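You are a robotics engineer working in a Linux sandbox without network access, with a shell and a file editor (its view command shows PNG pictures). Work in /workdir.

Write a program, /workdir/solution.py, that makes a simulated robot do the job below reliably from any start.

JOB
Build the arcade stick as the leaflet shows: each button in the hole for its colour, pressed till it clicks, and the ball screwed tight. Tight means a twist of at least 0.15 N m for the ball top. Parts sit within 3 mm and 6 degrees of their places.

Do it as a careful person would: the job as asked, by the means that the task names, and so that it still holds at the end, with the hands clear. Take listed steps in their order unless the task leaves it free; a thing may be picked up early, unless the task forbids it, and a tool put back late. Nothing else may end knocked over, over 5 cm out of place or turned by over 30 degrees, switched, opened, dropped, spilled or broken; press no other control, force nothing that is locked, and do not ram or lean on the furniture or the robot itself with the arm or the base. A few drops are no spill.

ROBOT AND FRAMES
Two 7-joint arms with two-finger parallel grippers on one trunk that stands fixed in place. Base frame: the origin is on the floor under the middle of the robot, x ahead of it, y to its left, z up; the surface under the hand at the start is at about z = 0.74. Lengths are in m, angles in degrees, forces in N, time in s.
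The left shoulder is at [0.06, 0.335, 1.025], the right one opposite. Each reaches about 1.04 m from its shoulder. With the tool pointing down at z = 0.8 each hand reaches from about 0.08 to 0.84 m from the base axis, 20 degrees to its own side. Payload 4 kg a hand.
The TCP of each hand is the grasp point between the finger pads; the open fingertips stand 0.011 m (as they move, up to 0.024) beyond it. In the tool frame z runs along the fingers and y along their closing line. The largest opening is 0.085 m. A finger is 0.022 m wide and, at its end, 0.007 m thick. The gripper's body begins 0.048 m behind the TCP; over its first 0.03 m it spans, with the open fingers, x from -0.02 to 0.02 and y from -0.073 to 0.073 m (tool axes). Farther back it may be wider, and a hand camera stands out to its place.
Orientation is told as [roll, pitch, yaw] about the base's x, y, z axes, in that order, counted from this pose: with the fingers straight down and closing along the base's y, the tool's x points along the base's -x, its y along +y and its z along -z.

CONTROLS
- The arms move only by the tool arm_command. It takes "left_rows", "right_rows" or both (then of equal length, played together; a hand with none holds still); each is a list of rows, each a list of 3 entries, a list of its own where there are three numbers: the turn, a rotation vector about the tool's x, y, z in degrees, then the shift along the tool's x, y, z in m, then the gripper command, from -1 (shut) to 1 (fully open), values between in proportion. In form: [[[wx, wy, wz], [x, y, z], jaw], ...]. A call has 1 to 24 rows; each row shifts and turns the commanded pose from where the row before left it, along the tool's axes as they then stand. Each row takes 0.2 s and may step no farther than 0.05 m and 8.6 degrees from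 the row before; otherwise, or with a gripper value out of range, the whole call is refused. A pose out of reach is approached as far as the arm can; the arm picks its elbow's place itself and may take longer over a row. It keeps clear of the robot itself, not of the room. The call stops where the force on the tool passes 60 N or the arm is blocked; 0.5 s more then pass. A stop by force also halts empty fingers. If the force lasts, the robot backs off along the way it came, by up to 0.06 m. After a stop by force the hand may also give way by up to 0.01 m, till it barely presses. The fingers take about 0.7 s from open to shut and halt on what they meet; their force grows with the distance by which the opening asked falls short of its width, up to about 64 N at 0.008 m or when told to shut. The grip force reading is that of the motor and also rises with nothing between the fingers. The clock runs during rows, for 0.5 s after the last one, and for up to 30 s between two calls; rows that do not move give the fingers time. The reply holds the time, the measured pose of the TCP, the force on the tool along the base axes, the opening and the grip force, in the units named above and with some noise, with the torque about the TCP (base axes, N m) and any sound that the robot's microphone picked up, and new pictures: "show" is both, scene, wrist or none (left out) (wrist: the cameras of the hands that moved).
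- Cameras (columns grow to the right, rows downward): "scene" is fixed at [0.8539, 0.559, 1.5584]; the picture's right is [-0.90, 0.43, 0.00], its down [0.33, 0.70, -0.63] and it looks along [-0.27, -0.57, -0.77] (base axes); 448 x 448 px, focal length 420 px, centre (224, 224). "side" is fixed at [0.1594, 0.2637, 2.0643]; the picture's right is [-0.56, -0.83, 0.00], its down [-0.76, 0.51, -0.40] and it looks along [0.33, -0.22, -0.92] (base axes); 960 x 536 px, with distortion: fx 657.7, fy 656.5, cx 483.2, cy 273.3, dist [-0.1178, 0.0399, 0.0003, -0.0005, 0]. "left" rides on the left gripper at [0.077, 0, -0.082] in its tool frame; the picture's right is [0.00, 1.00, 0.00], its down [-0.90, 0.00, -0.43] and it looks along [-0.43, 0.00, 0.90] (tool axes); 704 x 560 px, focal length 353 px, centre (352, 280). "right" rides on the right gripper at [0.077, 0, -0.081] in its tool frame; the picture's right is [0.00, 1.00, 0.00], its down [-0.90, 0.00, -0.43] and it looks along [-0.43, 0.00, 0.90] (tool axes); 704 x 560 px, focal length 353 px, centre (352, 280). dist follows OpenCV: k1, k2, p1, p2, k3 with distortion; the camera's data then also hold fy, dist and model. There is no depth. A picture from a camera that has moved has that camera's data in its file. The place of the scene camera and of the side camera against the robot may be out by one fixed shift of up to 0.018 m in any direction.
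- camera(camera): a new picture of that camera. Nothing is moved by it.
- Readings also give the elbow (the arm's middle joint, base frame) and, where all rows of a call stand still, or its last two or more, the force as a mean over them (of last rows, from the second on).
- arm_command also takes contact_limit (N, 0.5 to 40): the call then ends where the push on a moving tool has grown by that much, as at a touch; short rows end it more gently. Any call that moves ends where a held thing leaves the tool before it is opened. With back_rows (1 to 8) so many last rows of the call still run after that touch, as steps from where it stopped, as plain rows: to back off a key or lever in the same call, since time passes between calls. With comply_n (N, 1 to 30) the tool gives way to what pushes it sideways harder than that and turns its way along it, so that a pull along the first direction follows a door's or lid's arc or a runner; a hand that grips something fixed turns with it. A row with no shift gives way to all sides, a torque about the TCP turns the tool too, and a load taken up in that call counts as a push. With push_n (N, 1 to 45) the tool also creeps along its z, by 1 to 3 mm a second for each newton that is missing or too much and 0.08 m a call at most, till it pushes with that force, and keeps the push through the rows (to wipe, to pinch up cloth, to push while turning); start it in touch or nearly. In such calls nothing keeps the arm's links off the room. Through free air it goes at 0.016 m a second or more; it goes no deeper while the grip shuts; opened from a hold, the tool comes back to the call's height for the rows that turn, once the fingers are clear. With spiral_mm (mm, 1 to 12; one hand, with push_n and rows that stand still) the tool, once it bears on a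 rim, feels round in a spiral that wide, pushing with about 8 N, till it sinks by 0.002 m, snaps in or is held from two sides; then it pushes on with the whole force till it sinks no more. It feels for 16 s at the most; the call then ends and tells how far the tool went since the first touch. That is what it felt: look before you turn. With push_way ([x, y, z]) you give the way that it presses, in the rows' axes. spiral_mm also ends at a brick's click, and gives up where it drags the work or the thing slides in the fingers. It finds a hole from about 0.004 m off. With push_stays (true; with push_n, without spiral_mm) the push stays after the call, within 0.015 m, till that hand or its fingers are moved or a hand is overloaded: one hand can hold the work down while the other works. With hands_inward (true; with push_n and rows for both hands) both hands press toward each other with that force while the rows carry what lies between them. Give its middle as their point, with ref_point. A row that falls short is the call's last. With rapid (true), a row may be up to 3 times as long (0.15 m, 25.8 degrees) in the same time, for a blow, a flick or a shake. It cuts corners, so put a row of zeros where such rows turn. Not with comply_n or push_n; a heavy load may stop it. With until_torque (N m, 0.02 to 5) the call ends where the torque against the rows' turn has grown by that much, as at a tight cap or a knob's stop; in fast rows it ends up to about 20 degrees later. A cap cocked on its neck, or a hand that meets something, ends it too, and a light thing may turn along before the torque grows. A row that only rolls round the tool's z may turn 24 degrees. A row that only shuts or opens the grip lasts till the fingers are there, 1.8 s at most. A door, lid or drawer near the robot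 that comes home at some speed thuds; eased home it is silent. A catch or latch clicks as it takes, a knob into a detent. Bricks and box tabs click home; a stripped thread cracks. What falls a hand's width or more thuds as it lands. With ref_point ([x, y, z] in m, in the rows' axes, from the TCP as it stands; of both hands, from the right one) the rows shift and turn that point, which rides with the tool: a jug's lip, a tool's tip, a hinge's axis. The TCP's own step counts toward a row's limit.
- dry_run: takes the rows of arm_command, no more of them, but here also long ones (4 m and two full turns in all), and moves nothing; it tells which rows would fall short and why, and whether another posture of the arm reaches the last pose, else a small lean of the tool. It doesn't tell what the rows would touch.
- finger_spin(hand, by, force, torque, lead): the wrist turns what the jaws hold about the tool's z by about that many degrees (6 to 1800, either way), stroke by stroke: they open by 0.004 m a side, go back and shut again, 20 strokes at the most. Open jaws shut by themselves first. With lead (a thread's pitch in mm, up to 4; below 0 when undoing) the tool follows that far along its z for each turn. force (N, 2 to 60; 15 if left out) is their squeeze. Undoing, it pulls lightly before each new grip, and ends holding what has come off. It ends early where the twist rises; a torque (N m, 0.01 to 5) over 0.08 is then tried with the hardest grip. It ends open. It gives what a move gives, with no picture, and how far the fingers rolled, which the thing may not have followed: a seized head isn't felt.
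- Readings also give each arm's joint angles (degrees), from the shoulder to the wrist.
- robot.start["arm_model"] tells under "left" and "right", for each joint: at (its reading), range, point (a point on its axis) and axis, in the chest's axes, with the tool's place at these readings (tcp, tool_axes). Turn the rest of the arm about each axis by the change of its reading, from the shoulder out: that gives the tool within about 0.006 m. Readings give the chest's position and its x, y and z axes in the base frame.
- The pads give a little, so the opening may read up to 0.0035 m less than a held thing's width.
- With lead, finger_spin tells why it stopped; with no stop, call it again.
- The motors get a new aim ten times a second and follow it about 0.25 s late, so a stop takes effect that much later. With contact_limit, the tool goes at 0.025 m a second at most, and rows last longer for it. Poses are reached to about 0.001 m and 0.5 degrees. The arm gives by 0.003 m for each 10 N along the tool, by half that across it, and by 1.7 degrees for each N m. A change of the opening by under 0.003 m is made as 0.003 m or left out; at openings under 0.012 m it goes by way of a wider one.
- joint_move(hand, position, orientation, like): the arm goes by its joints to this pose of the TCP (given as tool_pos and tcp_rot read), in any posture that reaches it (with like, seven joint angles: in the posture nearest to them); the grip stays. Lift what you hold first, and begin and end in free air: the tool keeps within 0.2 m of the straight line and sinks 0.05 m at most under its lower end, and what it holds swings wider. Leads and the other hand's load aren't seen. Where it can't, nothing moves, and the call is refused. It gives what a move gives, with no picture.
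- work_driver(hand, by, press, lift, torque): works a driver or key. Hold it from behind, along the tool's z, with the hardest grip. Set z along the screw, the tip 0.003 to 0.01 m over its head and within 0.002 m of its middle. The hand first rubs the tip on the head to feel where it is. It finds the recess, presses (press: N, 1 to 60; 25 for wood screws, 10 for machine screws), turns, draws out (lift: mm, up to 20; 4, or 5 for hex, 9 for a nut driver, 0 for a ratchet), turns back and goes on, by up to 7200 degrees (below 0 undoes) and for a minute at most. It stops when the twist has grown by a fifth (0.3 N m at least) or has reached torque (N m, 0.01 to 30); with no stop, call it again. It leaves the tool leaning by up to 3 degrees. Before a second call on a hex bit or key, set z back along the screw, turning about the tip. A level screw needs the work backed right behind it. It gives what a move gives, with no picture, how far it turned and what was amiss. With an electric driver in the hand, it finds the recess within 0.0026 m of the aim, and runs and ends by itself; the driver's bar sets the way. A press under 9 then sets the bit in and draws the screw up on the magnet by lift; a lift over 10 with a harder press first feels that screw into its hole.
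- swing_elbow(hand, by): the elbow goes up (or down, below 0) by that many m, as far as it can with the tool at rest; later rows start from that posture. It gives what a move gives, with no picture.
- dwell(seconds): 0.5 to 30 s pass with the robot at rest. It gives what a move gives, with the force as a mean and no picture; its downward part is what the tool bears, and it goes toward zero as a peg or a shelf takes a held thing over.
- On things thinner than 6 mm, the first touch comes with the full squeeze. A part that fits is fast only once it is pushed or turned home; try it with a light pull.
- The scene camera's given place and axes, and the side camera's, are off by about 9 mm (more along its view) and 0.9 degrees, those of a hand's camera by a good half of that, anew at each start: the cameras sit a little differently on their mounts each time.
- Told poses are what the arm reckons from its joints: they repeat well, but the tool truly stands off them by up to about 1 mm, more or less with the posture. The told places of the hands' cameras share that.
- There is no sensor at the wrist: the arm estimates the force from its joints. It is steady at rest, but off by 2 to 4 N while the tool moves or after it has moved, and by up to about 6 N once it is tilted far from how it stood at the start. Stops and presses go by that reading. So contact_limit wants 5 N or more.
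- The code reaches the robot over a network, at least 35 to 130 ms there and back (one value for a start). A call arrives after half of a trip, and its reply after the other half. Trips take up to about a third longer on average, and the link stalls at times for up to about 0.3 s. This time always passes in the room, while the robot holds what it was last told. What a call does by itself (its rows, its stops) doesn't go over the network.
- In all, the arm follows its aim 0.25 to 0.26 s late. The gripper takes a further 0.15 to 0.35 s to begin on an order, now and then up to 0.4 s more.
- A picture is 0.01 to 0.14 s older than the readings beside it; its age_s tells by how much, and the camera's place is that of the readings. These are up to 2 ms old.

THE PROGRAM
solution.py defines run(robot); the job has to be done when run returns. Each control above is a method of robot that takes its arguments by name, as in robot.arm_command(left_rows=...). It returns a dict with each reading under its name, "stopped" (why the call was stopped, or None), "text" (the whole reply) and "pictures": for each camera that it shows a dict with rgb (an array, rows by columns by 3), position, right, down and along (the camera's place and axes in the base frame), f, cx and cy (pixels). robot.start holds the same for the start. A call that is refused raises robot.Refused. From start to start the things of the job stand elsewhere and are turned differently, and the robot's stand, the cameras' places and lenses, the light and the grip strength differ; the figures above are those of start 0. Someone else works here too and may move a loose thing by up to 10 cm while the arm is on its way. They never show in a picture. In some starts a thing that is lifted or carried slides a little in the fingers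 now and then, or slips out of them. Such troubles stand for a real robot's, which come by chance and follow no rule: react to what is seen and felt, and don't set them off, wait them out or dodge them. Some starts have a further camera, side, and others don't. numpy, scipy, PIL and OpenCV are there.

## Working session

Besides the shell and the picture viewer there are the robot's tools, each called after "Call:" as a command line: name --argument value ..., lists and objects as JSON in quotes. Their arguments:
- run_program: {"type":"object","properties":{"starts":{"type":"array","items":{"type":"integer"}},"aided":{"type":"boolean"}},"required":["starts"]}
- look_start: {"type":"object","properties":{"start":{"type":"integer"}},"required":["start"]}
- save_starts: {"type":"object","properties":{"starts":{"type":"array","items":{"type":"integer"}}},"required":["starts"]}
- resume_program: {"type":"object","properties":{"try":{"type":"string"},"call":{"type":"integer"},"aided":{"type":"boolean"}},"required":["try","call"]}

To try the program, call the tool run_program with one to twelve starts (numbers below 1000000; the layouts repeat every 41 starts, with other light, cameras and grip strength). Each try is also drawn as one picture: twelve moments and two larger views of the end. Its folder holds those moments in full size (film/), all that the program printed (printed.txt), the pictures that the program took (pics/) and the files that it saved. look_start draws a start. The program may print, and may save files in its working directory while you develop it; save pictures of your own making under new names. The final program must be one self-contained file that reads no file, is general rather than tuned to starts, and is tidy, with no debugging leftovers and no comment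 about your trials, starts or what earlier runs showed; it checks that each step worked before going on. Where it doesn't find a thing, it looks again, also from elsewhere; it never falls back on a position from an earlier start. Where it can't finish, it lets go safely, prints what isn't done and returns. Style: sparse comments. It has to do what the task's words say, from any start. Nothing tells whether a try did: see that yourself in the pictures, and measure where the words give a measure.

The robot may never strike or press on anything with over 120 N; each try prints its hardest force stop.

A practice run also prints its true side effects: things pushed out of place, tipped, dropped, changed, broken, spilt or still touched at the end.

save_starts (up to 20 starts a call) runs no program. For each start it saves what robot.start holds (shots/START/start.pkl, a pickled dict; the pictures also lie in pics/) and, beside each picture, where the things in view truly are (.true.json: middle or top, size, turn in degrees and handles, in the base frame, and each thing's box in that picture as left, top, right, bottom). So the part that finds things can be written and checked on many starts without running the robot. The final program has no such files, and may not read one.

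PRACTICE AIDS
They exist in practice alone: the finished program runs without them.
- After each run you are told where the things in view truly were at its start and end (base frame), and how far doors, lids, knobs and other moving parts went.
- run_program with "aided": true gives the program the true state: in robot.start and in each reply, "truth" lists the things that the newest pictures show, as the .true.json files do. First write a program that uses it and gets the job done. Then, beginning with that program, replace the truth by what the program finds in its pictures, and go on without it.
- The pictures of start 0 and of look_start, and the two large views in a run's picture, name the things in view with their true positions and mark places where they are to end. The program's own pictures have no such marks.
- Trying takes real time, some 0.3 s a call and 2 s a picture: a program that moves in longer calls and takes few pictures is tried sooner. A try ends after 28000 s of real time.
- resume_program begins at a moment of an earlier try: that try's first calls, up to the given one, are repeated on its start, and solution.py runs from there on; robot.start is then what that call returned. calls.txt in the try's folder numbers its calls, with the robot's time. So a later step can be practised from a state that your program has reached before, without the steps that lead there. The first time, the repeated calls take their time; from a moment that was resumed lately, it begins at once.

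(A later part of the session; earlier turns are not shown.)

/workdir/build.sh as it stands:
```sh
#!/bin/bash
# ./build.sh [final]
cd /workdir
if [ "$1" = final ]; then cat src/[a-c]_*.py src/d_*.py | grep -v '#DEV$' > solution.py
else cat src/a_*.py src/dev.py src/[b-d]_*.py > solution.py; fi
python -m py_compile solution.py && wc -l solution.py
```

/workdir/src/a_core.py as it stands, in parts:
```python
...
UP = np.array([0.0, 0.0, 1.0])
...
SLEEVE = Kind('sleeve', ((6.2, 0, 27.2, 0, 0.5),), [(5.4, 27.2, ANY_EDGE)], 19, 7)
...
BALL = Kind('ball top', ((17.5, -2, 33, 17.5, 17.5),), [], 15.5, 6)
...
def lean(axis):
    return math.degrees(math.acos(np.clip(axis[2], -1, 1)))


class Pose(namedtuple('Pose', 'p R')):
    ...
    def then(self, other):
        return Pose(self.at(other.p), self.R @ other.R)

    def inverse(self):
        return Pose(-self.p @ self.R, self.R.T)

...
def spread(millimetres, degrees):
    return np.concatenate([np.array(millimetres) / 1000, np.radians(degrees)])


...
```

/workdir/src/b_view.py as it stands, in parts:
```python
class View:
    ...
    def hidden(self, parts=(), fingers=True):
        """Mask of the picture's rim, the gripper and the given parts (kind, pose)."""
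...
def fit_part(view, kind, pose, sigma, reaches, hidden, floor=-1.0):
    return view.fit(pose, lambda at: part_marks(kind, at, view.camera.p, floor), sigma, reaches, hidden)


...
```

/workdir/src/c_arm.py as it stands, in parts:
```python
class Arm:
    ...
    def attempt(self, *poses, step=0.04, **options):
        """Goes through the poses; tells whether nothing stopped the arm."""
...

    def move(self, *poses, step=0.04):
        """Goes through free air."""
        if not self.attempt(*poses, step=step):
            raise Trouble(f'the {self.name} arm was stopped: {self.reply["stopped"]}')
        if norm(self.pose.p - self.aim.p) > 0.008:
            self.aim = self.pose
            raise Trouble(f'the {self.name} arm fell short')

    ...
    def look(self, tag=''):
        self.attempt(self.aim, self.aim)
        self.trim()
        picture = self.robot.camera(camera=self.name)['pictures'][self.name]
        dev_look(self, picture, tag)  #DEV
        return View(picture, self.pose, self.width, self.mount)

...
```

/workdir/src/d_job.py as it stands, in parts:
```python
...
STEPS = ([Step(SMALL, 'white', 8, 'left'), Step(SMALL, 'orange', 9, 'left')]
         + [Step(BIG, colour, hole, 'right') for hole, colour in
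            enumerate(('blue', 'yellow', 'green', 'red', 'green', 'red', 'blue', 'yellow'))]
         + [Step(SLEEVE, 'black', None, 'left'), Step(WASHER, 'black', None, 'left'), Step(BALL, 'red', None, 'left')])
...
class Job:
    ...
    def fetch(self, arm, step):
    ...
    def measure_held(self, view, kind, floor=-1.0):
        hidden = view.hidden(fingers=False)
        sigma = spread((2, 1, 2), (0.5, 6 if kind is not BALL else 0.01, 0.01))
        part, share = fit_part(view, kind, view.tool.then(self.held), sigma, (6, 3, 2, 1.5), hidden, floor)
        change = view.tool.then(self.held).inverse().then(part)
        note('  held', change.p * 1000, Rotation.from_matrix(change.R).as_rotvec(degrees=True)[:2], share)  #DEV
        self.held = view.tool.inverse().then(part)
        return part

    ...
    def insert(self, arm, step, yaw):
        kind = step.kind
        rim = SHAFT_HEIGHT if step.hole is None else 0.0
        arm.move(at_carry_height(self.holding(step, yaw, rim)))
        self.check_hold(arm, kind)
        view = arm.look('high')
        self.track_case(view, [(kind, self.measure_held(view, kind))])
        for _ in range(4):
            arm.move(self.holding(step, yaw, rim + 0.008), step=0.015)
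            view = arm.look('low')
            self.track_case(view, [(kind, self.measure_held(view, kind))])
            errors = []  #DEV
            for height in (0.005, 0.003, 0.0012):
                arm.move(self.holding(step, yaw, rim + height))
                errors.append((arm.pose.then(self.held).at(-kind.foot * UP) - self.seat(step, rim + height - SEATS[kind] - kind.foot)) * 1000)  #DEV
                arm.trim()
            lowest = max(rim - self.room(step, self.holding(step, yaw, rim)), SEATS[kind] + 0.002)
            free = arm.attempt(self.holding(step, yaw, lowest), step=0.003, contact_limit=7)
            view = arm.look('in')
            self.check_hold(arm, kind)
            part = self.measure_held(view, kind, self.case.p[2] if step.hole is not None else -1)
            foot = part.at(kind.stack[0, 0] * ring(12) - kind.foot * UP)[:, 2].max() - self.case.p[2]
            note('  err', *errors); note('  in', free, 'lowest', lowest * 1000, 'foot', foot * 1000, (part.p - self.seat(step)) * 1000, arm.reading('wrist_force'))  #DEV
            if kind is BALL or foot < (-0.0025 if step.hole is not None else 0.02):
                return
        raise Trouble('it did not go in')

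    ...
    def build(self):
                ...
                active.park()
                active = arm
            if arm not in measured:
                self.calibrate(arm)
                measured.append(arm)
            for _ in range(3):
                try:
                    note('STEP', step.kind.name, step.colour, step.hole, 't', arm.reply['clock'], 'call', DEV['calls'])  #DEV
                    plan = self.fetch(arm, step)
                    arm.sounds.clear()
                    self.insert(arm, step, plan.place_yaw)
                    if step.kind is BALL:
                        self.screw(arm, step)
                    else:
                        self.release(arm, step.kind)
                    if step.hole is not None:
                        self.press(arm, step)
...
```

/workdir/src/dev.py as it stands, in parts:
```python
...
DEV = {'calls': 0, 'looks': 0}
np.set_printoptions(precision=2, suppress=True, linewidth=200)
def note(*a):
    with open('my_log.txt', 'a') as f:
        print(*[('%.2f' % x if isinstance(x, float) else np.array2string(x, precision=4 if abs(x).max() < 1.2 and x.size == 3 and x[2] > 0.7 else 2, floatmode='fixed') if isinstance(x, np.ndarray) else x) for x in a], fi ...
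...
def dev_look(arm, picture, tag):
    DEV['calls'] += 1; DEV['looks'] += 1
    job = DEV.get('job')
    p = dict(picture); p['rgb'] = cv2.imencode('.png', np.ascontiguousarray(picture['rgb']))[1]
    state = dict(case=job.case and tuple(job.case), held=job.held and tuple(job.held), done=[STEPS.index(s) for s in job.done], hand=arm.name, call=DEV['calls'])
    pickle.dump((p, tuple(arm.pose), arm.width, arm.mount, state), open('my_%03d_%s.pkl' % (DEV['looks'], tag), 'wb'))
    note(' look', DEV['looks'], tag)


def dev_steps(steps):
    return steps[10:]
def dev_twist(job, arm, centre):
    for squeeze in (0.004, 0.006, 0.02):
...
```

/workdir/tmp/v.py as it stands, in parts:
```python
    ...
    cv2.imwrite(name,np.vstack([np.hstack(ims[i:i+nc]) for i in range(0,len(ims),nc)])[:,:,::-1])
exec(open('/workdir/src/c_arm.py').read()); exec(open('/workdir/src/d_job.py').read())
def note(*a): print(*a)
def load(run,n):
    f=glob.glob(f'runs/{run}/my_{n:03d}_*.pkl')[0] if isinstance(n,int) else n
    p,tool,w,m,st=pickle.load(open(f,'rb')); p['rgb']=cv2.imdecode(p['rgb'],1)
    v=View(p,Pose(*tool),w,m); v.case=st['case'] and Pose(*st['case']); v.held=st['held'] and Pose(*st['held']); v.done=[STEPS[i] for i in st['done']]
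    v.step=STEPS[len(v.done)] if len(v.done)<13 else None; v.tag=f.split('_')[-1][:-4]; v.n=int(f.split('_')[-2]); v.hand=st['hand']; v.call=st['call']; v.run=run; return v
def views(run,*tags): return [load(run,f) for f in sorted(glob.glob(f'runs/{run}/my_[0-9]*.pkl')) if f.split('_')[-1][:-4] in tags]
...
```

View /workdir/tmp/a.png

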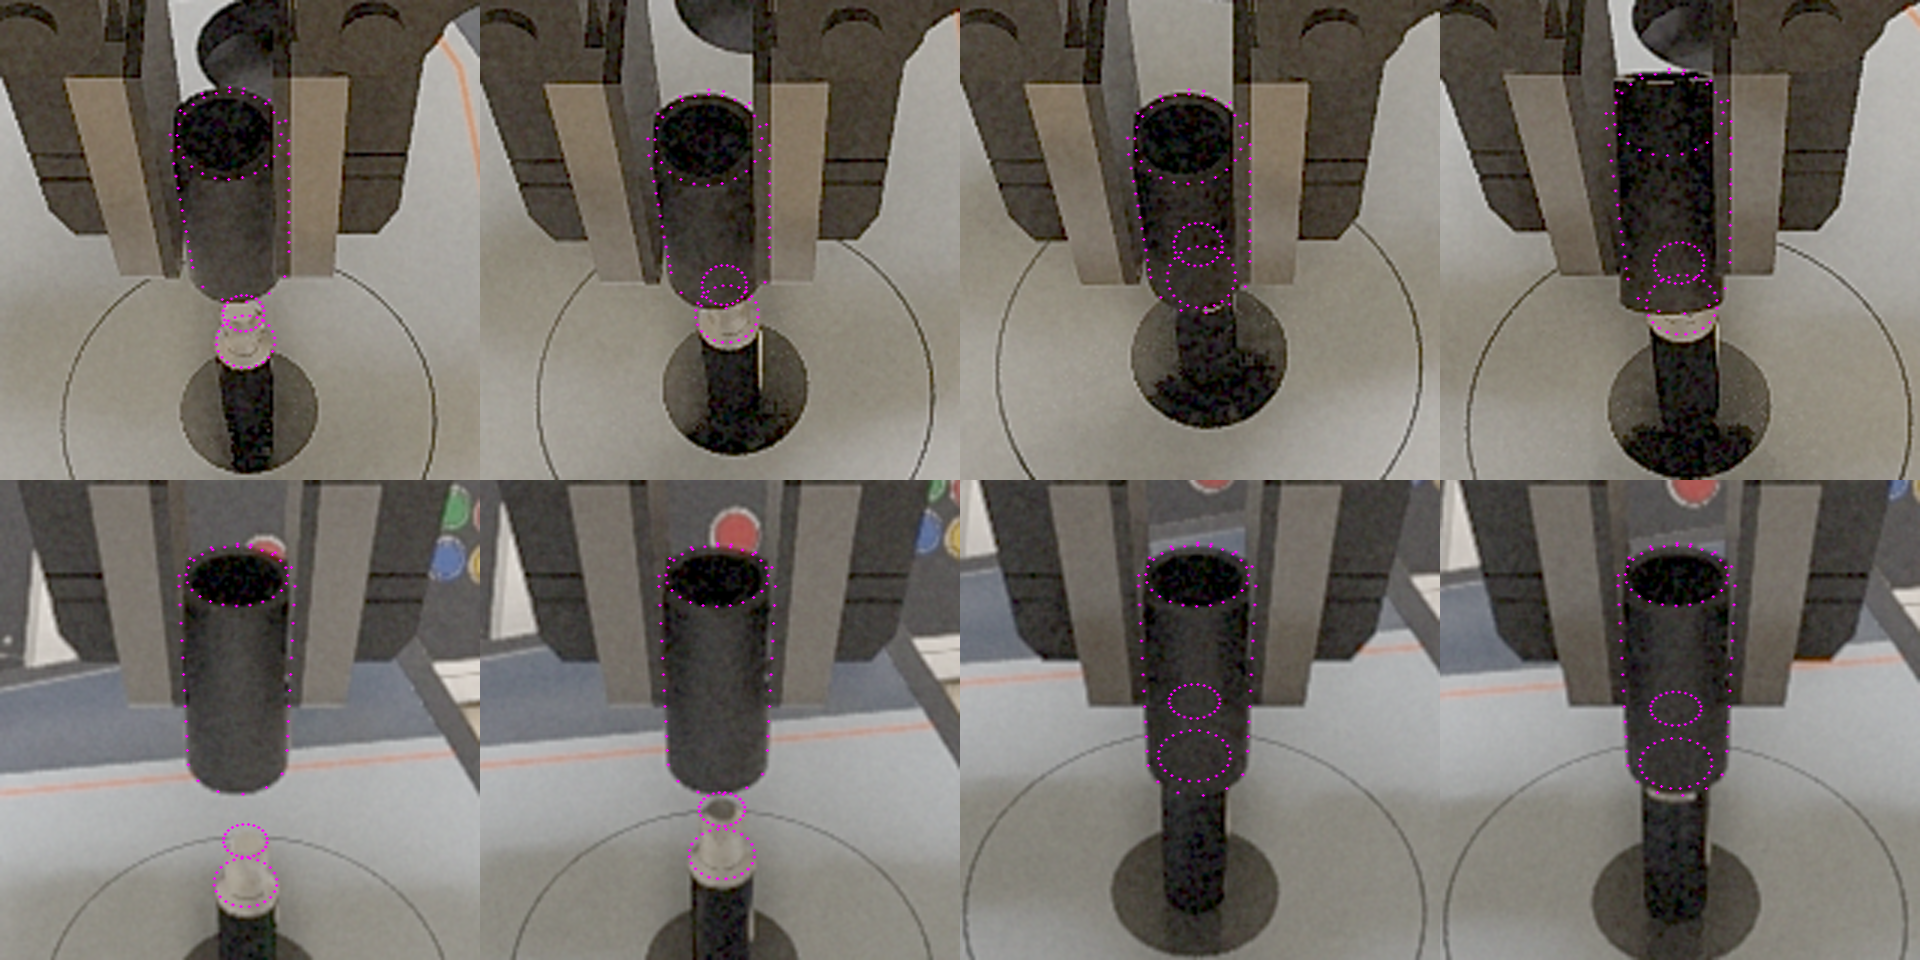

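```bash
cd /workdir && cat > tmp/s2.py <<'E'
exec(open('tmp/v.py').read())
import itertools
for run in ('008_start0','008_start7','009_start3','009_start11'):
  for v in views(run,'high'):
    kind=v.step.kind if run.startswith('008') else SLEEVE
    pose=v.tool.then(v.held)
    out=[]
    for sig,reaches in ((spread((2,1,2),(0.5,6,0.01)),(6,3,2,1.5)),(spread((0.15,0.3,2),(0.2,2,0.01)),(4,2,1.5))):
        part,share=fit_part(v,kind,pose,sig,reaches,v.hidden(fingers=False))
        c=pose.inverse().then(part)
        out.append('%s %s %.2f'%(c.p*1000,Rotation.from_matrix(c.R).as_rotvec(degrees=True)[:2],share))
    print(run,v.n,kind.name[:6],v.step.colour,'tilt %.0f'%lean(-v.tool.R[:,2]),' | '.join(out))
E
python tmp/s2.py; grep -n -A12 "STEP sleeve" runs/008_start0/my_log.txt | cut -c1-200; cat tmp/geo.py
```

```text
008_start0 8 small  white tilt 0 [ 0.4  -0.41  0.27] [ 0.13 -0.29] 0.83 | [ 0.08 -0.4   0.69] [ 0.03 -0.24] 0.85
008_start0 14 small  orange tilt 0 [ 0.54 -0.37  0.28] [ 0.01 -0.41] 0.89 | [ 0.1  -0.36  0.86] [-0.01 -0.21] 0.89
008_start0 24 button blue tilt 0 [ 0.08  0.15 -0.34] [-0.12  0.18] 0.85 | [ 0.02  0.14 -0.27] [-0.04  0.2 ] 0.84
008_start0 30 button yellow tilt 0 [ 0.43  0.09 -0.13] [ 0.1  -0.14] 0.85 | [0.09 0.07 0.33] [0.   0.03] 0.85
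008_start0 36 button green tilt 3 [0.44 0.05 0.09] [-0.12 -0.39] 0.84 | [0.07 0.03 0.48] [-0.04 -0.06] 0.79
008_start0 42 button red tilt 12 [ 0.67  0.72 -0.51] [-0.07 -0.38] 0.84 | [0.09 0.65 0.03] [-0.01 -0.25] 0.83
008_start0 50 button green tilt 0 [-0.16  0.43 -0.47] [-0.18 -0.3 ] 0.82 | [-0.04  0.41 -0.65] [-0.06 -0.33] 0.85
008_start0 56 button red tilt 16 [-0.21 -0.14  0.14] [ 0.06 -0.19] 0.84 | [-0.02 -0.13 -0.  ] [ 0.02 -0.23] 0.84
008_start0 62 button blue tilt 4 [-0.09 -0.2  -0.37] [0.1  0.01] 0.82 | [-0.01 -0.18 -0.45] [ 0.03 -0.07] 0.83
008_start0 68 button yellow tilt 15 [0.13 0.64 0.3 ] [-0.09 -0.5 ] 0.87 | [0.01 0.62 0.39] [-0.02 -0.44] 0.88
008_start0 74 sleeve black tilt 0 [-0.02  0.37  0.81] [0.05 0.67] 0.74 | [-0.    0.34  0.78] [0.03 0.56] 0.74
008_start0 83 dust w black tilt 1 [0.41 0.01 0.37] [0.05 0.57] 0.80 | [0.03 0.02 0.88] [0.01 1.04] 0.81
008_start0 90 ball t red tilt 0 [ 0.49  0.   -0.94] [ 0.   -0.08] 0.83 | [ 0.1   0.   -0.47] [-0. -0.] 0.82
008_start7 8 small  white tilt 0 [0.13 0.05 0.17] [ 0.04 -0.61] 0.86 | [0.04 0.05 0.3 ] [ 0.01 -0.57] 0.88
008_start7 16 small  orange tilt 0 [-0.28  0.3  -0.05] [-0.02 -0.34] 0.84 | [-0.07  0.29 -0.35] [-0.   -0.41] 0.83
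009_start3 8 sleeve white tilt 0 [-2.84 -0.42  5.03] [-0.14 -3.58] 0.58 | [0.02 0.29 0.35] [ 0.02 -2.06] 0.74
009_start11 8 sleeve white tilt 16 [-1.7   0.09  0.25] [ 0.22 -0.05] 0.79 | [-0.04  0.21 -1.  ] [0.05 0.67] 0.71
227:STEP sleeve black None t 107.90 call 445
228- look 72 survey
229-  seen dus/bla(0.656,0.349)1.90 sle/bla(0.656,0.409)1.81 bal/red(0.681,0.293)1.35
230-  plan 0.00 0 22.08 -20.99
231- look 73 pre
232-  near [ 0.20  0.07 -0.00] 1.79
233-  grip 0.01 30.00 [-0.2, 0.0, 1.1]
234- look 74 high
235-  held [ 1.45  0.42 -1.48] [0.06 0.01] 0.80
236-  track [-2.67 -1.07  0.12] 1.00
237- look 75 low
238-  held [ 1.25  0.19 -1.27] [-0.05  3.85] 0.75
239-  track [ 0.13  0.29 -0.23] 1.00
exec(open('tmp/v.py').read())
runs=sys.argv[2:]; which=sys.argv[1]
def make(g):
    if which in('BIG','SMALL'): return Kind(which,((g[0],0,g[1],g[2],0),(g[3],g[1],g[4],0,g[5]),(g[6],g[4],g[7],0,g[8])),[(g[9],g[10],DARK_LINE)],19.5,5)
    if which=='SLEEVE': return Kind(which,((g[0],0,g[1],g[2],g[3]),),[(g[4],g[1],ANY_EDGE)],19,7)
    if which=='WASHER': return Kind(which,((g[0],0,g[1],0,0),),[(g[2],1,ANY_EDGE)],1,4)
K=globals()[which]; s=K.stack*1000+(0,K.foot*1000,K.foot*1000,0,0); L=K.lines[0]
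if which in('BIG','SMALL'): g0=np.array([s[0,0],s[0,2],s[0,3],s[1,0],s[1,2],s[1,4],s[2,0],s[2,2],s[2,4],L[0]*1000,(L[1]+K.foot)*1000]); names='rb zf0 rhob rf zf1 rhof rc zc rhoc rr zr'
elif which=='SLEEVE': g0=np.array([s[0,0],s[0,2],s[0,3],s[0,4],L[0]*1000]); names='r h rho0 rho1 ri'
else: g0=np.array([s[0,0],s[0,2],L[0]*1000]); names='r h ri'
D=[]
for run in runs:
    vs=views(run,'pre','high','low','placed')
    for i,v in enumerate(vs):
        if v.step is None or v.step.kind is not K: continue
        if v.tag=='pre':
            if i+1>=len(vs) or vs[i+1].tag!='high': continue
            z=TRAY_Z+K.foot+(0.012 if K is WASHER else 0); H=Pose(v.tool.at([0,0,0.02]),np.eye(3)); H=Pose(np.r_[H.p[:2],z],H.R)
            c=[p for p in spot(v,K,v.step.colour,z,v.case) if norm(p.pose.p-H.p)<0.02]
            if c: D.append((v,c[0].pose,spread((3,3,0.1),(0.05,)*3),v.hidden(),-1))
        elif v.tag=='high':
            H=v.held; v2=vs[i+1]
            for w in (v,v2):
                p=w.tool.then(H); D.append((w,p,spread((3,1,0.2),(0.3,1,0.01)),w.hidden(fingers=False),-1))
D=D[::max(1,len(D)//45)]
g=g0.copy(); xs=[np.zeros(6) for _ in D]
def pts(k,v,p,idx=None):
    m=part_marks(k,p,v.camera.p); return m
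for it,reach in enumerate((5,4,3,2,2,1.5,1.5,1.5)):
    k=make(g); WASHER=k if which=='WASHER' else WASHER
    A=np.diag(np.full(len(g),1.0)); b=-(g-g0)*1.0; tot=[]
    for i,(v,p,sig,hid,fl) in enumerate(D):
        for _ in range(2):
            m=v.match(p.nudged(xs[i]),part_marks(k,p.nudged(xs[i]),v.camera.p),reach,hid)
            xs[i]=solve(lambda x:v.misfit(p.nudged(x),m),xs[i],sig,reach/4)
        P=p.nudged(xs[i]); r=v.misfit(P,m); X=m[0]; Jg=[]
        for j in range(len(g)):
            g2=g.copy(); g2[j]+=0.02; k2=make(g2); W0=WASHER; WASHER=k2 if which=='WASHER' else WASHER; X2=part_marks(k2,P,v.camera.p)[0]; WASHER=W0
            X1=part_marks(k,P,v.camera.p)[0]
            d=np.linalg.norm(X[:,None]-X1[None],axis=2); Xa=X1[d.argmin(1)]
            d=np.linalg.norm(Xa[:,None]-X2[None],axis=2); ok=d.min(1)<4e-5
            Jg.append(np.where(ok,(v.misfit(P,(X2[d.argmin(1)],*m[1:]))-v.misfit(P,(Xa,*m[1:])))/0.02,0))
        Jg=np.array(Jg).T; Jx=np.column_stack([v.misfit(p.nudged(xs[i]+e),m)-r for e in np.eye(6)*1e-6])/1e-6
        w=1/(1+(r/(reach/4))**2); Hxx=Jx.T*w@Jx+np.diag(sig**-2); Hgx=Jg.T*w@Jx
        A+=Jg.T*w@Jg-Hgx@np.linalg.solve(Hxx,Hgx.T); b-=Jg.T*w@r-Hgx@np.linalg.solve(Hxx,Jx.T*w@r+xs[i]*sig**-2); tot.append((abs(r)<0.8).sum()/m[3])
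    g+=np.clip(np.linalg.solve(A,b),-0.5,0.5); g=np.maximum(g,0)
print(dict(zip(names.split(),g.round(2).tolist())),'share %.2f'%np.mean(tot))
for tag in ('pre','high','low'):
    a=np.array([np.r_[x[:3]*1000,np.degrees(x[3:5])] for x,d in zip(xs,D) if d[0].tag==tag]); print(tag,len(a),a.mean(0),a.std(0))
ims=[draw(d[0],[(d[1].nudged(x),part_marks(k,d[1].nudged(x),d[0].camera.p)[0])],around(d[0],d[1].p-UP*0.005,65),3) for d,x in list(zip(D,xs))[::max(1,len(D)//8)][:8]]
sheet(ims,4,f'tmp/g_{which}.png')
```

```bash
cd /workdir && python - <<'E'
import re
p='src/d_job.py'; s=open(p).read()
s=s.replace("sigma = spread((2, 1, 2), (0.5, 6 if kind is not BALL else 0.01, 0.01))","sigma = spread((0.15, 0.3, 2), (0.2, 2 if kind is not BALL else 0.01, 0.01))")
s=s.replace("sigma, (6, 3, 2, 1.5), hidden, floor)","sigma, (4, 2, 1.5), hidden, floor)")
s=s.replace("""            view = arm.look('in')
""","""            if not free and kind is SLEEVE:
                arm.feel_down(8, 2)
            view = arm.look('in')
""")
open(p,'w').write(s)
p='src/c_arm.py'; s=open(p).read()
s=s.replace("""    def move(self, *poses""","""    def feel_down(self, force, spiral):
        \"\"\"Pushes down and feels round for the way in.\"\"\"
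        self.attempt(self.aim, self.aim, push_n=force, spiral_mm=spiral, push_way=(-UP @ self.aim.R).tolist())
        self.aim = self.pose

    def move(self, *poses""")
open(p,'w').write(s)
p='src/dev.py'; s=open(p).read()
s=s.replace("done=[STEPS.index(s) for s in job.done]","done=[DEV['steps'].index(s) for s in job.done], step=DEV.get('step') and DEV['steps'].index(DEV['step'])")
s=s.replace("def dev_steps(steps):\n","def dev_steps(steps):\n    DEV['steps'] = list(steps)\n")
s=s.replace("l[:200]","l[:400]")
open(p,'w').write(s)
p='src/d_job.py'; s=open(p).read()
s=s.replace("                    plan = self.fetch(arm, step)","                    DEV['step'] = step  #DEV\n                    plan = self.fetch(arm, step)")
open(p,'w').write(s)
p='tmp/v.py'; s=open(p).read()
s=s.replace("v.step=STEPS[len(v.done)] if len(v.done)<13 else None;","v.step=STEPS[st['step']] if st.get('step') is not None else SL if run.startswith('009') else STEPS[len(v.done)] if len(v.done)<13 else None;").replace("def note(","SL=STEPS[10]\ndef note(")
open(p,'w').write(s)
E
python tmp/geo.py SLEEVE 008_start0 009_start3 009_start11; ./build.sh
```

```text
{'r': 6.24, 'h': 27.13, 'rho0': 0.0, 'rho1': 1.18, 'ri': 5.63} share 0.76
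pre 3 [ 0.07  0.06  0.   -0.    0.  ] [0.12 0.05 0.   0.   0.  ]
high 3 [-0.07  0.28  0.01  0.04  0.06] [0.88 0.1  0.04 0.06 0.55]
low 3 [0.38 0.27 0.04 0.05 0.6 ] [0.77 0.19 0.02 0.02 0.13]
948 solution.py
```

Call:
run_program --starts '[3,11]'

```text
start 3: the program ran to its end; ended at 107 s after 95 calls; force stops 0; side effects: as washer is still touched; picture: runs/010_start3/film.png
truly, at the start (base frame, m): arcade stick middle [0.562, -0.035, 0.785], turned -8.0 degrees; shaft sleeve middle [0.645, 0.355, 0.757], turned 90.0 degrees; dust washer middle [0.645, 0.295, 0.757], turned 90.0 degrees; arcade button middle [0.612, -0.36, 0.758], turned 89.0 degrees; arcade button middle [0.549, -0.229, 0.758], turned 89.0 degrees; arcade button middle [0.64, -0.221, 0.758], turned -134.0 degrees; arcade button middle [0.548, -0.294, 0.758], turned 89.0 degrees; arcade button middle [0.547, -0.359, 0.758], turned 89.0 degrees; arcade button middle [0.613, -0.295, 0.758], turned 89.0 degrees; arcade button middle [0.669, -0.358, 0.758], turned -10.0 degrees; arcade button middle [0.678, -0.296, 0.758], turned 89.0 degrees; small arcade button middle [0.565, 0.358, 0.758], turned 90.0 degrees; small arcade button middle [0.567, 0.251, 0.758], turned 37.0 degrees; ball top middle [0.679, 0.225, 0.761], turned -74.0 degrees; bottom letter boxes door middle [0.547, -0.606, 1.07], turned to 0.0 degrees (shut 0.0, open 105.0); button tray middle [0.613, -0.295, 0.744], turned -91.0 degrees
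truly, at the end (base frame, m): arcade stick middle [0.562, -0.035, 0.785], turned -8.0 degrees; shaft sleeve middle [0.473, -0.034, 0.808], turned 46.0 degrees; dust washer middle [0.474, -0.035, 0.864], turned 51.0 degrees; arcade button middle [0.612, -0.36, 0.758], turned 89.0 degrees; arcade button middle [0.549, -0.229, 0.758], turned 89.0 degrees; arcade button middle [0.64, -0.221, 0.758], turned -134.0 degrees; arcade button middle [0.548, -0.294, 0.758], turned 89.0 degrees; arcade button middle [0.547, -0.359, 0.758], turned 89.0 degrees; arcade button middle [0.613, -0.295, 0.758], turned 89.0 degrees; arcade button middle [0.669, -0.358, 0.758], turned -10.0 degrees; arcade button middle [0.678, -0.296, 0.758], turned 89.0 degrees; small arcade button middle [0.565, 0.358, 0.758], turned 90.0 degrees; small arcade button middle [0.567, 0.251, 0.758], turned 37.0 degrees; ball top middle [0.679, 0.225, 0.761], turned -74.0 degrees; bottom letter boxes door middle [0.547, -0.606, 1.07], turned to 0.0 degrees (shut 0.0, open 105.0); network plug middle [0.566, -0.438, 0.746], turned 90.0 degrees
truly, parts that move: bottom letter boxes door turns from 0 (shut) to 105 (open) degrees: 0 at the start, 0 to 0 on the way, 0 at the end
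Not done: it did not go in

start 11: the program ran to its end; ended at 237 s after 167 calls; force stops 0; side effects: none; picture: runs/010_start11/film.png
truly, at the start (base frame, m): arcade stick middle [0.718, 0.061, 0.785], turned 99.0 degrees; shaft sleeve middle [0.695, 0.405, 0.757], turned 90.0 degrees; dust washer middle [0.695, 0.345, 0.757], turned 90.0 degrees; arcade button middle [0.659, -0.314, 0.758], turned 180.0 degrees; arcade button middle [0.603, -0.155, 0.758], turned 26.0 degrees; arcade button middle [0.719, -0.232, 0.758], turned 165.0 degrees; arcade button middle [0.608, -0.223, 0.758], turned -51.0 degrees; arcade button middle [0.6, -0.305, 0.758], turned 90.0 degrees; arcade button middle [0.665, -0.24, 0.758], turned 90.0 degrees; arcade button middle [0.665, -0.175, 0.758], turned 90.0 degrees; arcade button middle [0.721, -0.308, 0.758], turned 52.0 degrees; small arcade button middle [0.615, 0.408, 0.758], turned 90.0 degrees; small arcade button middle [0.615, 0.352, 0.758], turned 90.0 degrees; ball top middle [0.7, 0.282, 0.76], turned -123.0 degrees; bottom letter boxes door middle [0.597, -0.556, 1.07], turned to 0.0 degrees (shut 0.0, open 105.0); network plug middle [0.616, -0.388, 0.746], turned 90.0 degrees
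truly, at the end (base frame, m): arcade stick middle [0.715, 0.063, 0.785], turned 98.0 degrees; shaft sleeve middle [0.739, -0.023, 0.808], turned 57.0 degrees; dust washer middle [0.739, -0.023, 0.796], turned 64.0 degrees; arcade button middle [0.659, -0.314, 0.758], turned 180.0 degrees; arcade button middle [0.603, -0.155, 0.758], turned 26.0 degrees; arcade button middle [0.719, -0.232, 0.758], turned 165.0 degrees; arcade button middle [0.608, -0.223, 0.758], turned -51.0 degrees; arcade button middle [0.6, -0.305, 0.758], turned 90.0 degrees; arcade button middle [0.665, -0.24, 0.758], turned 90.0 degrees; arcade button middle [0.665, -0.175, 0.758], turned 90.0 degrees; arcade button middle [0.721, -0.308, 0.758], turned 52.0 degrees; small arcade button middle [0.615, 0.408, 0.758], turned 90.0 degrees; small arcade button middle [0.615, 0.352, 0.758], turned 90.0 degrees; ball top middle [0.739, -0.023, 0.84], turned 126.0 degrees; bottom letter boxes door middle [0.597, -0.556, 1.07], turned to 0.0 degrees (shut 0.0, open 105.0); network plug middle [0.616, -0.388, 0.746], turned 90.0 degrees
truly, parts that move: bottom letter boxes door turns from 0 (shut) to 105 (open) degrees: 0 at the start, 0 to 0 on the way, 0 at the end
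```

```bash
cd /workdir && tail -n +8 runs/010_start3/my_log.txt | grep -v " look" | cut -c1-260; echo ------; tail -n +8 runs/010_start11/my_log.txt | grep -v " look" | cut -c1-260; grep -h "spiral\|felt\|sank" runs/010_start*/my_calls.txt | cut -c1-700
```

```text
STEP sleeve black None t 21.90 call 17
  seen dus/bla(0.642,0.294)2.00 sle/bla(0.642,0.355)1.77 bal/red(0.675,0.224)1.73
  plan 0.00 0 21.93 -21.90
  near [ 0.48 -0.24  0.00] 1.62
  grip 0.01 32.70 [-2.1, 2.9, 1.1]
  held [0.0084 0.0638 0.7546] [-0.01  1.12] 0.70
  track [ 0.35 -0.25 -0.26] 0.94
  held [-0.01  0.02  0.12] [0.00 0.07] 0.69
  track [-0.02 -0.03 -0.08] 0.92
  held [-0.01 -0.22 -0.22] [-0.01 -0.60] 0.63
  err [-0.06  0.70 -0.54] [ 0.89 -0.13  0.07] [-0.22  0.09 -0.62]
  in False lowest 2.00 foot 0.74 [-0.85 -0.34  0.55] [-1.9, 1.4, 0.9]
STEP dust washer black None t 55.60 call 43
  seen dus/bla(0.642,0.294)2.00 bal/red(0.675,0.224)1.75
  plan 0.00 0 16.02 -21.90
  near [0.14 0.18 0.00] 2.00
  grip 0.04 24.60 [-2.0, -0.3, 0.3]
  held [0.05 0.14 1.80] [0.00 1.70] 0.80
  track [ 0.02 -0.09  0.22] 0.95
  held [0.05 0.23 0.31] [0.00 0.76] 0.88
  track [ 0.14  0.12 -0.00] 0.93
  held [ 0.04 -0.24 -0.12] [0.00 0.07] 0.76
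  err [-0.08 -0.00  0.49] [ 0.02  0.10 -0.21] [-0.08 -0.00  0.19]
  in False lowest 6.20 foot 28.85 [ 0.17 -0.35 28.67] [0.3, -0.8, 2.9]
  held [ 0.02  0.20 -0.18] [-0.00  0.01] 0.85
  track [ 0.03 -0.01  0.08] 0.93
  held [ 0.04 -0.01  0.25] [-0.00  0.09] 0.80
  err [-0.01 -0.03  0.04] [-0.01  0.07 -0.26] [-0.0817  0.0339  0.7278]
  in False lowest 5.94 foot 28.80 [ 0.34 -0.33 28.58] [-1.1, 0.6, 1.4]
  held [ 0.03 -0.18 -0.56] [-0.00 -0.16] 0.86
  track [-0.25  0.04 -0.27] 0.93
  held [ 0.04  0.01 -0.07] [-0.01 -0.35] 0.79
  err [-0.18  0.40 -0.01] [-0.64 -0.03 -0.22] [ 0.45 -0.56 -0.22]
  in False lowest 5.60 foot 28.61 [-0.16  0.01 28.32] [-1.6, 0.9, 1.1]
  held [0.03 0.05 0.11] [-0.00 -0.25] 0.84
  track [-0.01  0.05  0.46] 0.93
  held [ 0.02  0.31 -0.21] [0.01 0.07] 0.72
  err [0.65 0.10 0.16] [ 0.22  0.41 -0.34] [-0.37 -0.34  0.57]
  in False lowest 5.53 foot 27.84 [ 0.03 -0.44 27.66] [-2.0, 1.4, -1.2]
TROUBLE it did not go in
------
STEP sleeve black None t 21.10 call 17
  seen sle/bla(0.694,0.407)1.89 dus/bla(0.694,0.347)1.65 bal/red(0.700,0.283)1.41
  plan 1.92 16 26.44 -7.60
  near [0.23 0.51 0.00] 1.68
  grip 0.01 34.80 [-0.7, 0.7, 0.3]
  held [-0.01 -0.22 -0.07] [-0.04  0.52] 0.69
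  track [0.55 0.06 0.48] 0.93
  held [-0.04  0.12 -0.07] [0.02 0.21] 0.74
  track [ 0.01  0.09 -0.03] 0.92
  held [-0.00 -0.12 -0.27] [-0.07  0.45] 0.66
  err [0.06 0.24 0.37] [ 0.57 -0.20 -0.23] [ 0.07  0.70 -0.63]
  in True lowest 2.00 foot 1.32 [ 0.66 -0.14  1.60] [0.5, 0.1, 1.5]
STEP dust washer black None t 51.20 call 42
  seen dus/bla(0.694,0.347)1.70 bal/red(0.700,0.283)1.46
  plan 1.92 16 21.05 -7.56
  near [-0.01  0.38 -0.00] 1.89
  grip 0.04 35.90 [-1.3, -0.6, -0.2]
  held [ 0.00 -0.19 -0.07] [-0.02  0.43] 0.63
  track [ 0.11 -0.01 -0.15] 0.94
  held [ 0.02  0.08 -0.03] [ 0.05 -0.03] 0.57
  track [-0.11 -0.06  0.05] 0.90
  held [ 0.01 -0.03  0.23] [0.07 0.27] 0.59
  err [0.10 0.09 0.04] [ 0.30 -0.01  0.04] [ 0.23  0.12 -0.05]
  in True lowest 6.68 foot 6.56 [-0.01  0.22  6.78] [0.3, 0.3, 1.0]
STEP ball top red None t 83.30 call 69
  seen bal/red(0.701,0.283)1.48
  plan 1.92 16 15.38 -7.57
  near [-0.57  1.49 -0.00] 1.63
  grip 0.03 30.70 [-0.8, -1.9, -0.5]
  held [ 0.01 -0.10 -0.13] [-0.00 -0.00] 0.72
  track [-0.05  0.05 -0.13] 0.93
  held [-0.01  0.32  0.45] [ 0.00 -0.00] 0.72
  track [ 0.06 -0.07  0.25] 0.92
  held [-0.05  0.20  0.01] [-0.00 -0.00] 0.68
  err [-0.56  0.04 -0.15] [0.0336 0.0320 0.9772] [0.29 0.38 0.07]
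  in True lowest 29.00 foot 30.10 [ 0.62 -0.10  3.36] [0.0, 0.0, 4.7]
  strokes 11 16.00
  stroke True [0.02, 0.24, 0.03] [-0.19, -0.06, 0.09] [ 2.70 -2.70  2.40] 18.10 [ 1.29 -1.27 -0.97] 83.11 []
    open [-0.05, -0.01, 0.05]
  stroke True [0.1, -0.03, 0.14] [0.05, 0.06, 0.06] [ 5.00 -6.30  3.00] 16.30 [ 1.67 -0.85 -0.87] 82.95 []
    open [0.13, 0.16, 0.04]
  stroke True [0.03, 0.17, 0.14] [-0.15, -0.04, 0.26] [ 6.20 -5.80  1.70] 17.40 [ 2.67 -0.87 -0.36] 83.03 []
    open [-0.1, 0.0, 0.24]
  stroke True [0.14, 0.06, 0.06] [-0.28, -0.04, 0.13] [ 6.40 -5.60  1.50] 16.70 [ 3.01 -0.71  0.15] 82.67 []
    open [-0.19, 0.04, 0.08]
  stroke True [0.13, 0.21, 0.11] [-0.14, -0.11, 0.15] [ 9.20 -6.90  2.20] 16.40 [ 3.85 -0.55  0.47] 83.11 []
    open [-0.1, -0.02, 0.1]
  stroke True [0.11, 0.11, 0.06] [-0.08, -0.2, 0.12] [ 8.30 -8.20 -0.30] 16.30 [ 3.73 -0.73  0.16] 83.05 []
    open [0.03, -0.08, 0.08]
  stroke True [-0.16, -0.08, 0.17] [-0.15, -0.2, 0.22] [ 8.50 -8.00  1.70] 20.70 [ 3.78 -0.53  0.16] 83.10 []
    open [-0.02, -0.07, 0.14]
  stroke True [0.06, -0.12, 0.05] [-0.22, -0.1, 0.21] [ 7.60 -7.60  0.00] 16.50 [ 3.56 -0.46  0.35] 82.89 []
    open [-0.21, 0.01, 0.13]
  stroke True [0.2, 0.17, 0.1] [0.06, -0.29, 0.23] [  6.50 -10.90  -1.30] 20.80 [ 3.69 -0.63  0.25] 82.98 []
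    open [0.12, -0.19, 0.15]
  stroke True [0.01, 0.18, 0.11] [-0.33, -0.11, 0.2] [ 7.40 -8.80  0.60] 16.60 [ 3.83 -0.10  0.25] 83.17 []
    open [-0.28, -0.05, 0.14]
  stroke True [0.2, 0.34, 0.21] [-0.05, -0.02, 0.13] [  7.90 -10.30   0.30] 20.40 [ 3.19 -0.20 -0.15] 82.89 []
    open [-0.11, 0.08, 0.03]
TROUBLE the left arm fell short
STEP ball top red None t 211.20 call 141
  seen 
  seen 
  seen 
  seen 
TROUBLE it was not found within reach
STEP ball top red None t 223.90 call 154
  seen 
  seen 
  seen 
  seen 
TROUBLE it was not found within reach
39 51.8 l [0.4711, -0.0328, 0.8317] [0.0, -1.1, -21.8] e [ -0.6   -0.1  -25.81] F [-2.0, 1.5, 0.9] [-0.11, -0.11, -0.01] w 0.012 32.8 [36.6, 44.2, -8.6, 82.7, 8.1, 52.6, 154.2] [0.298, 0.16, 1.3271] ['the left tool went since the first touch: [-0.0005, -0.0001, -0.0257]', 'stopped in row 2 (left hand): it sank and bears again, or is held from two sides; the commanded pose is now the measured one']
```

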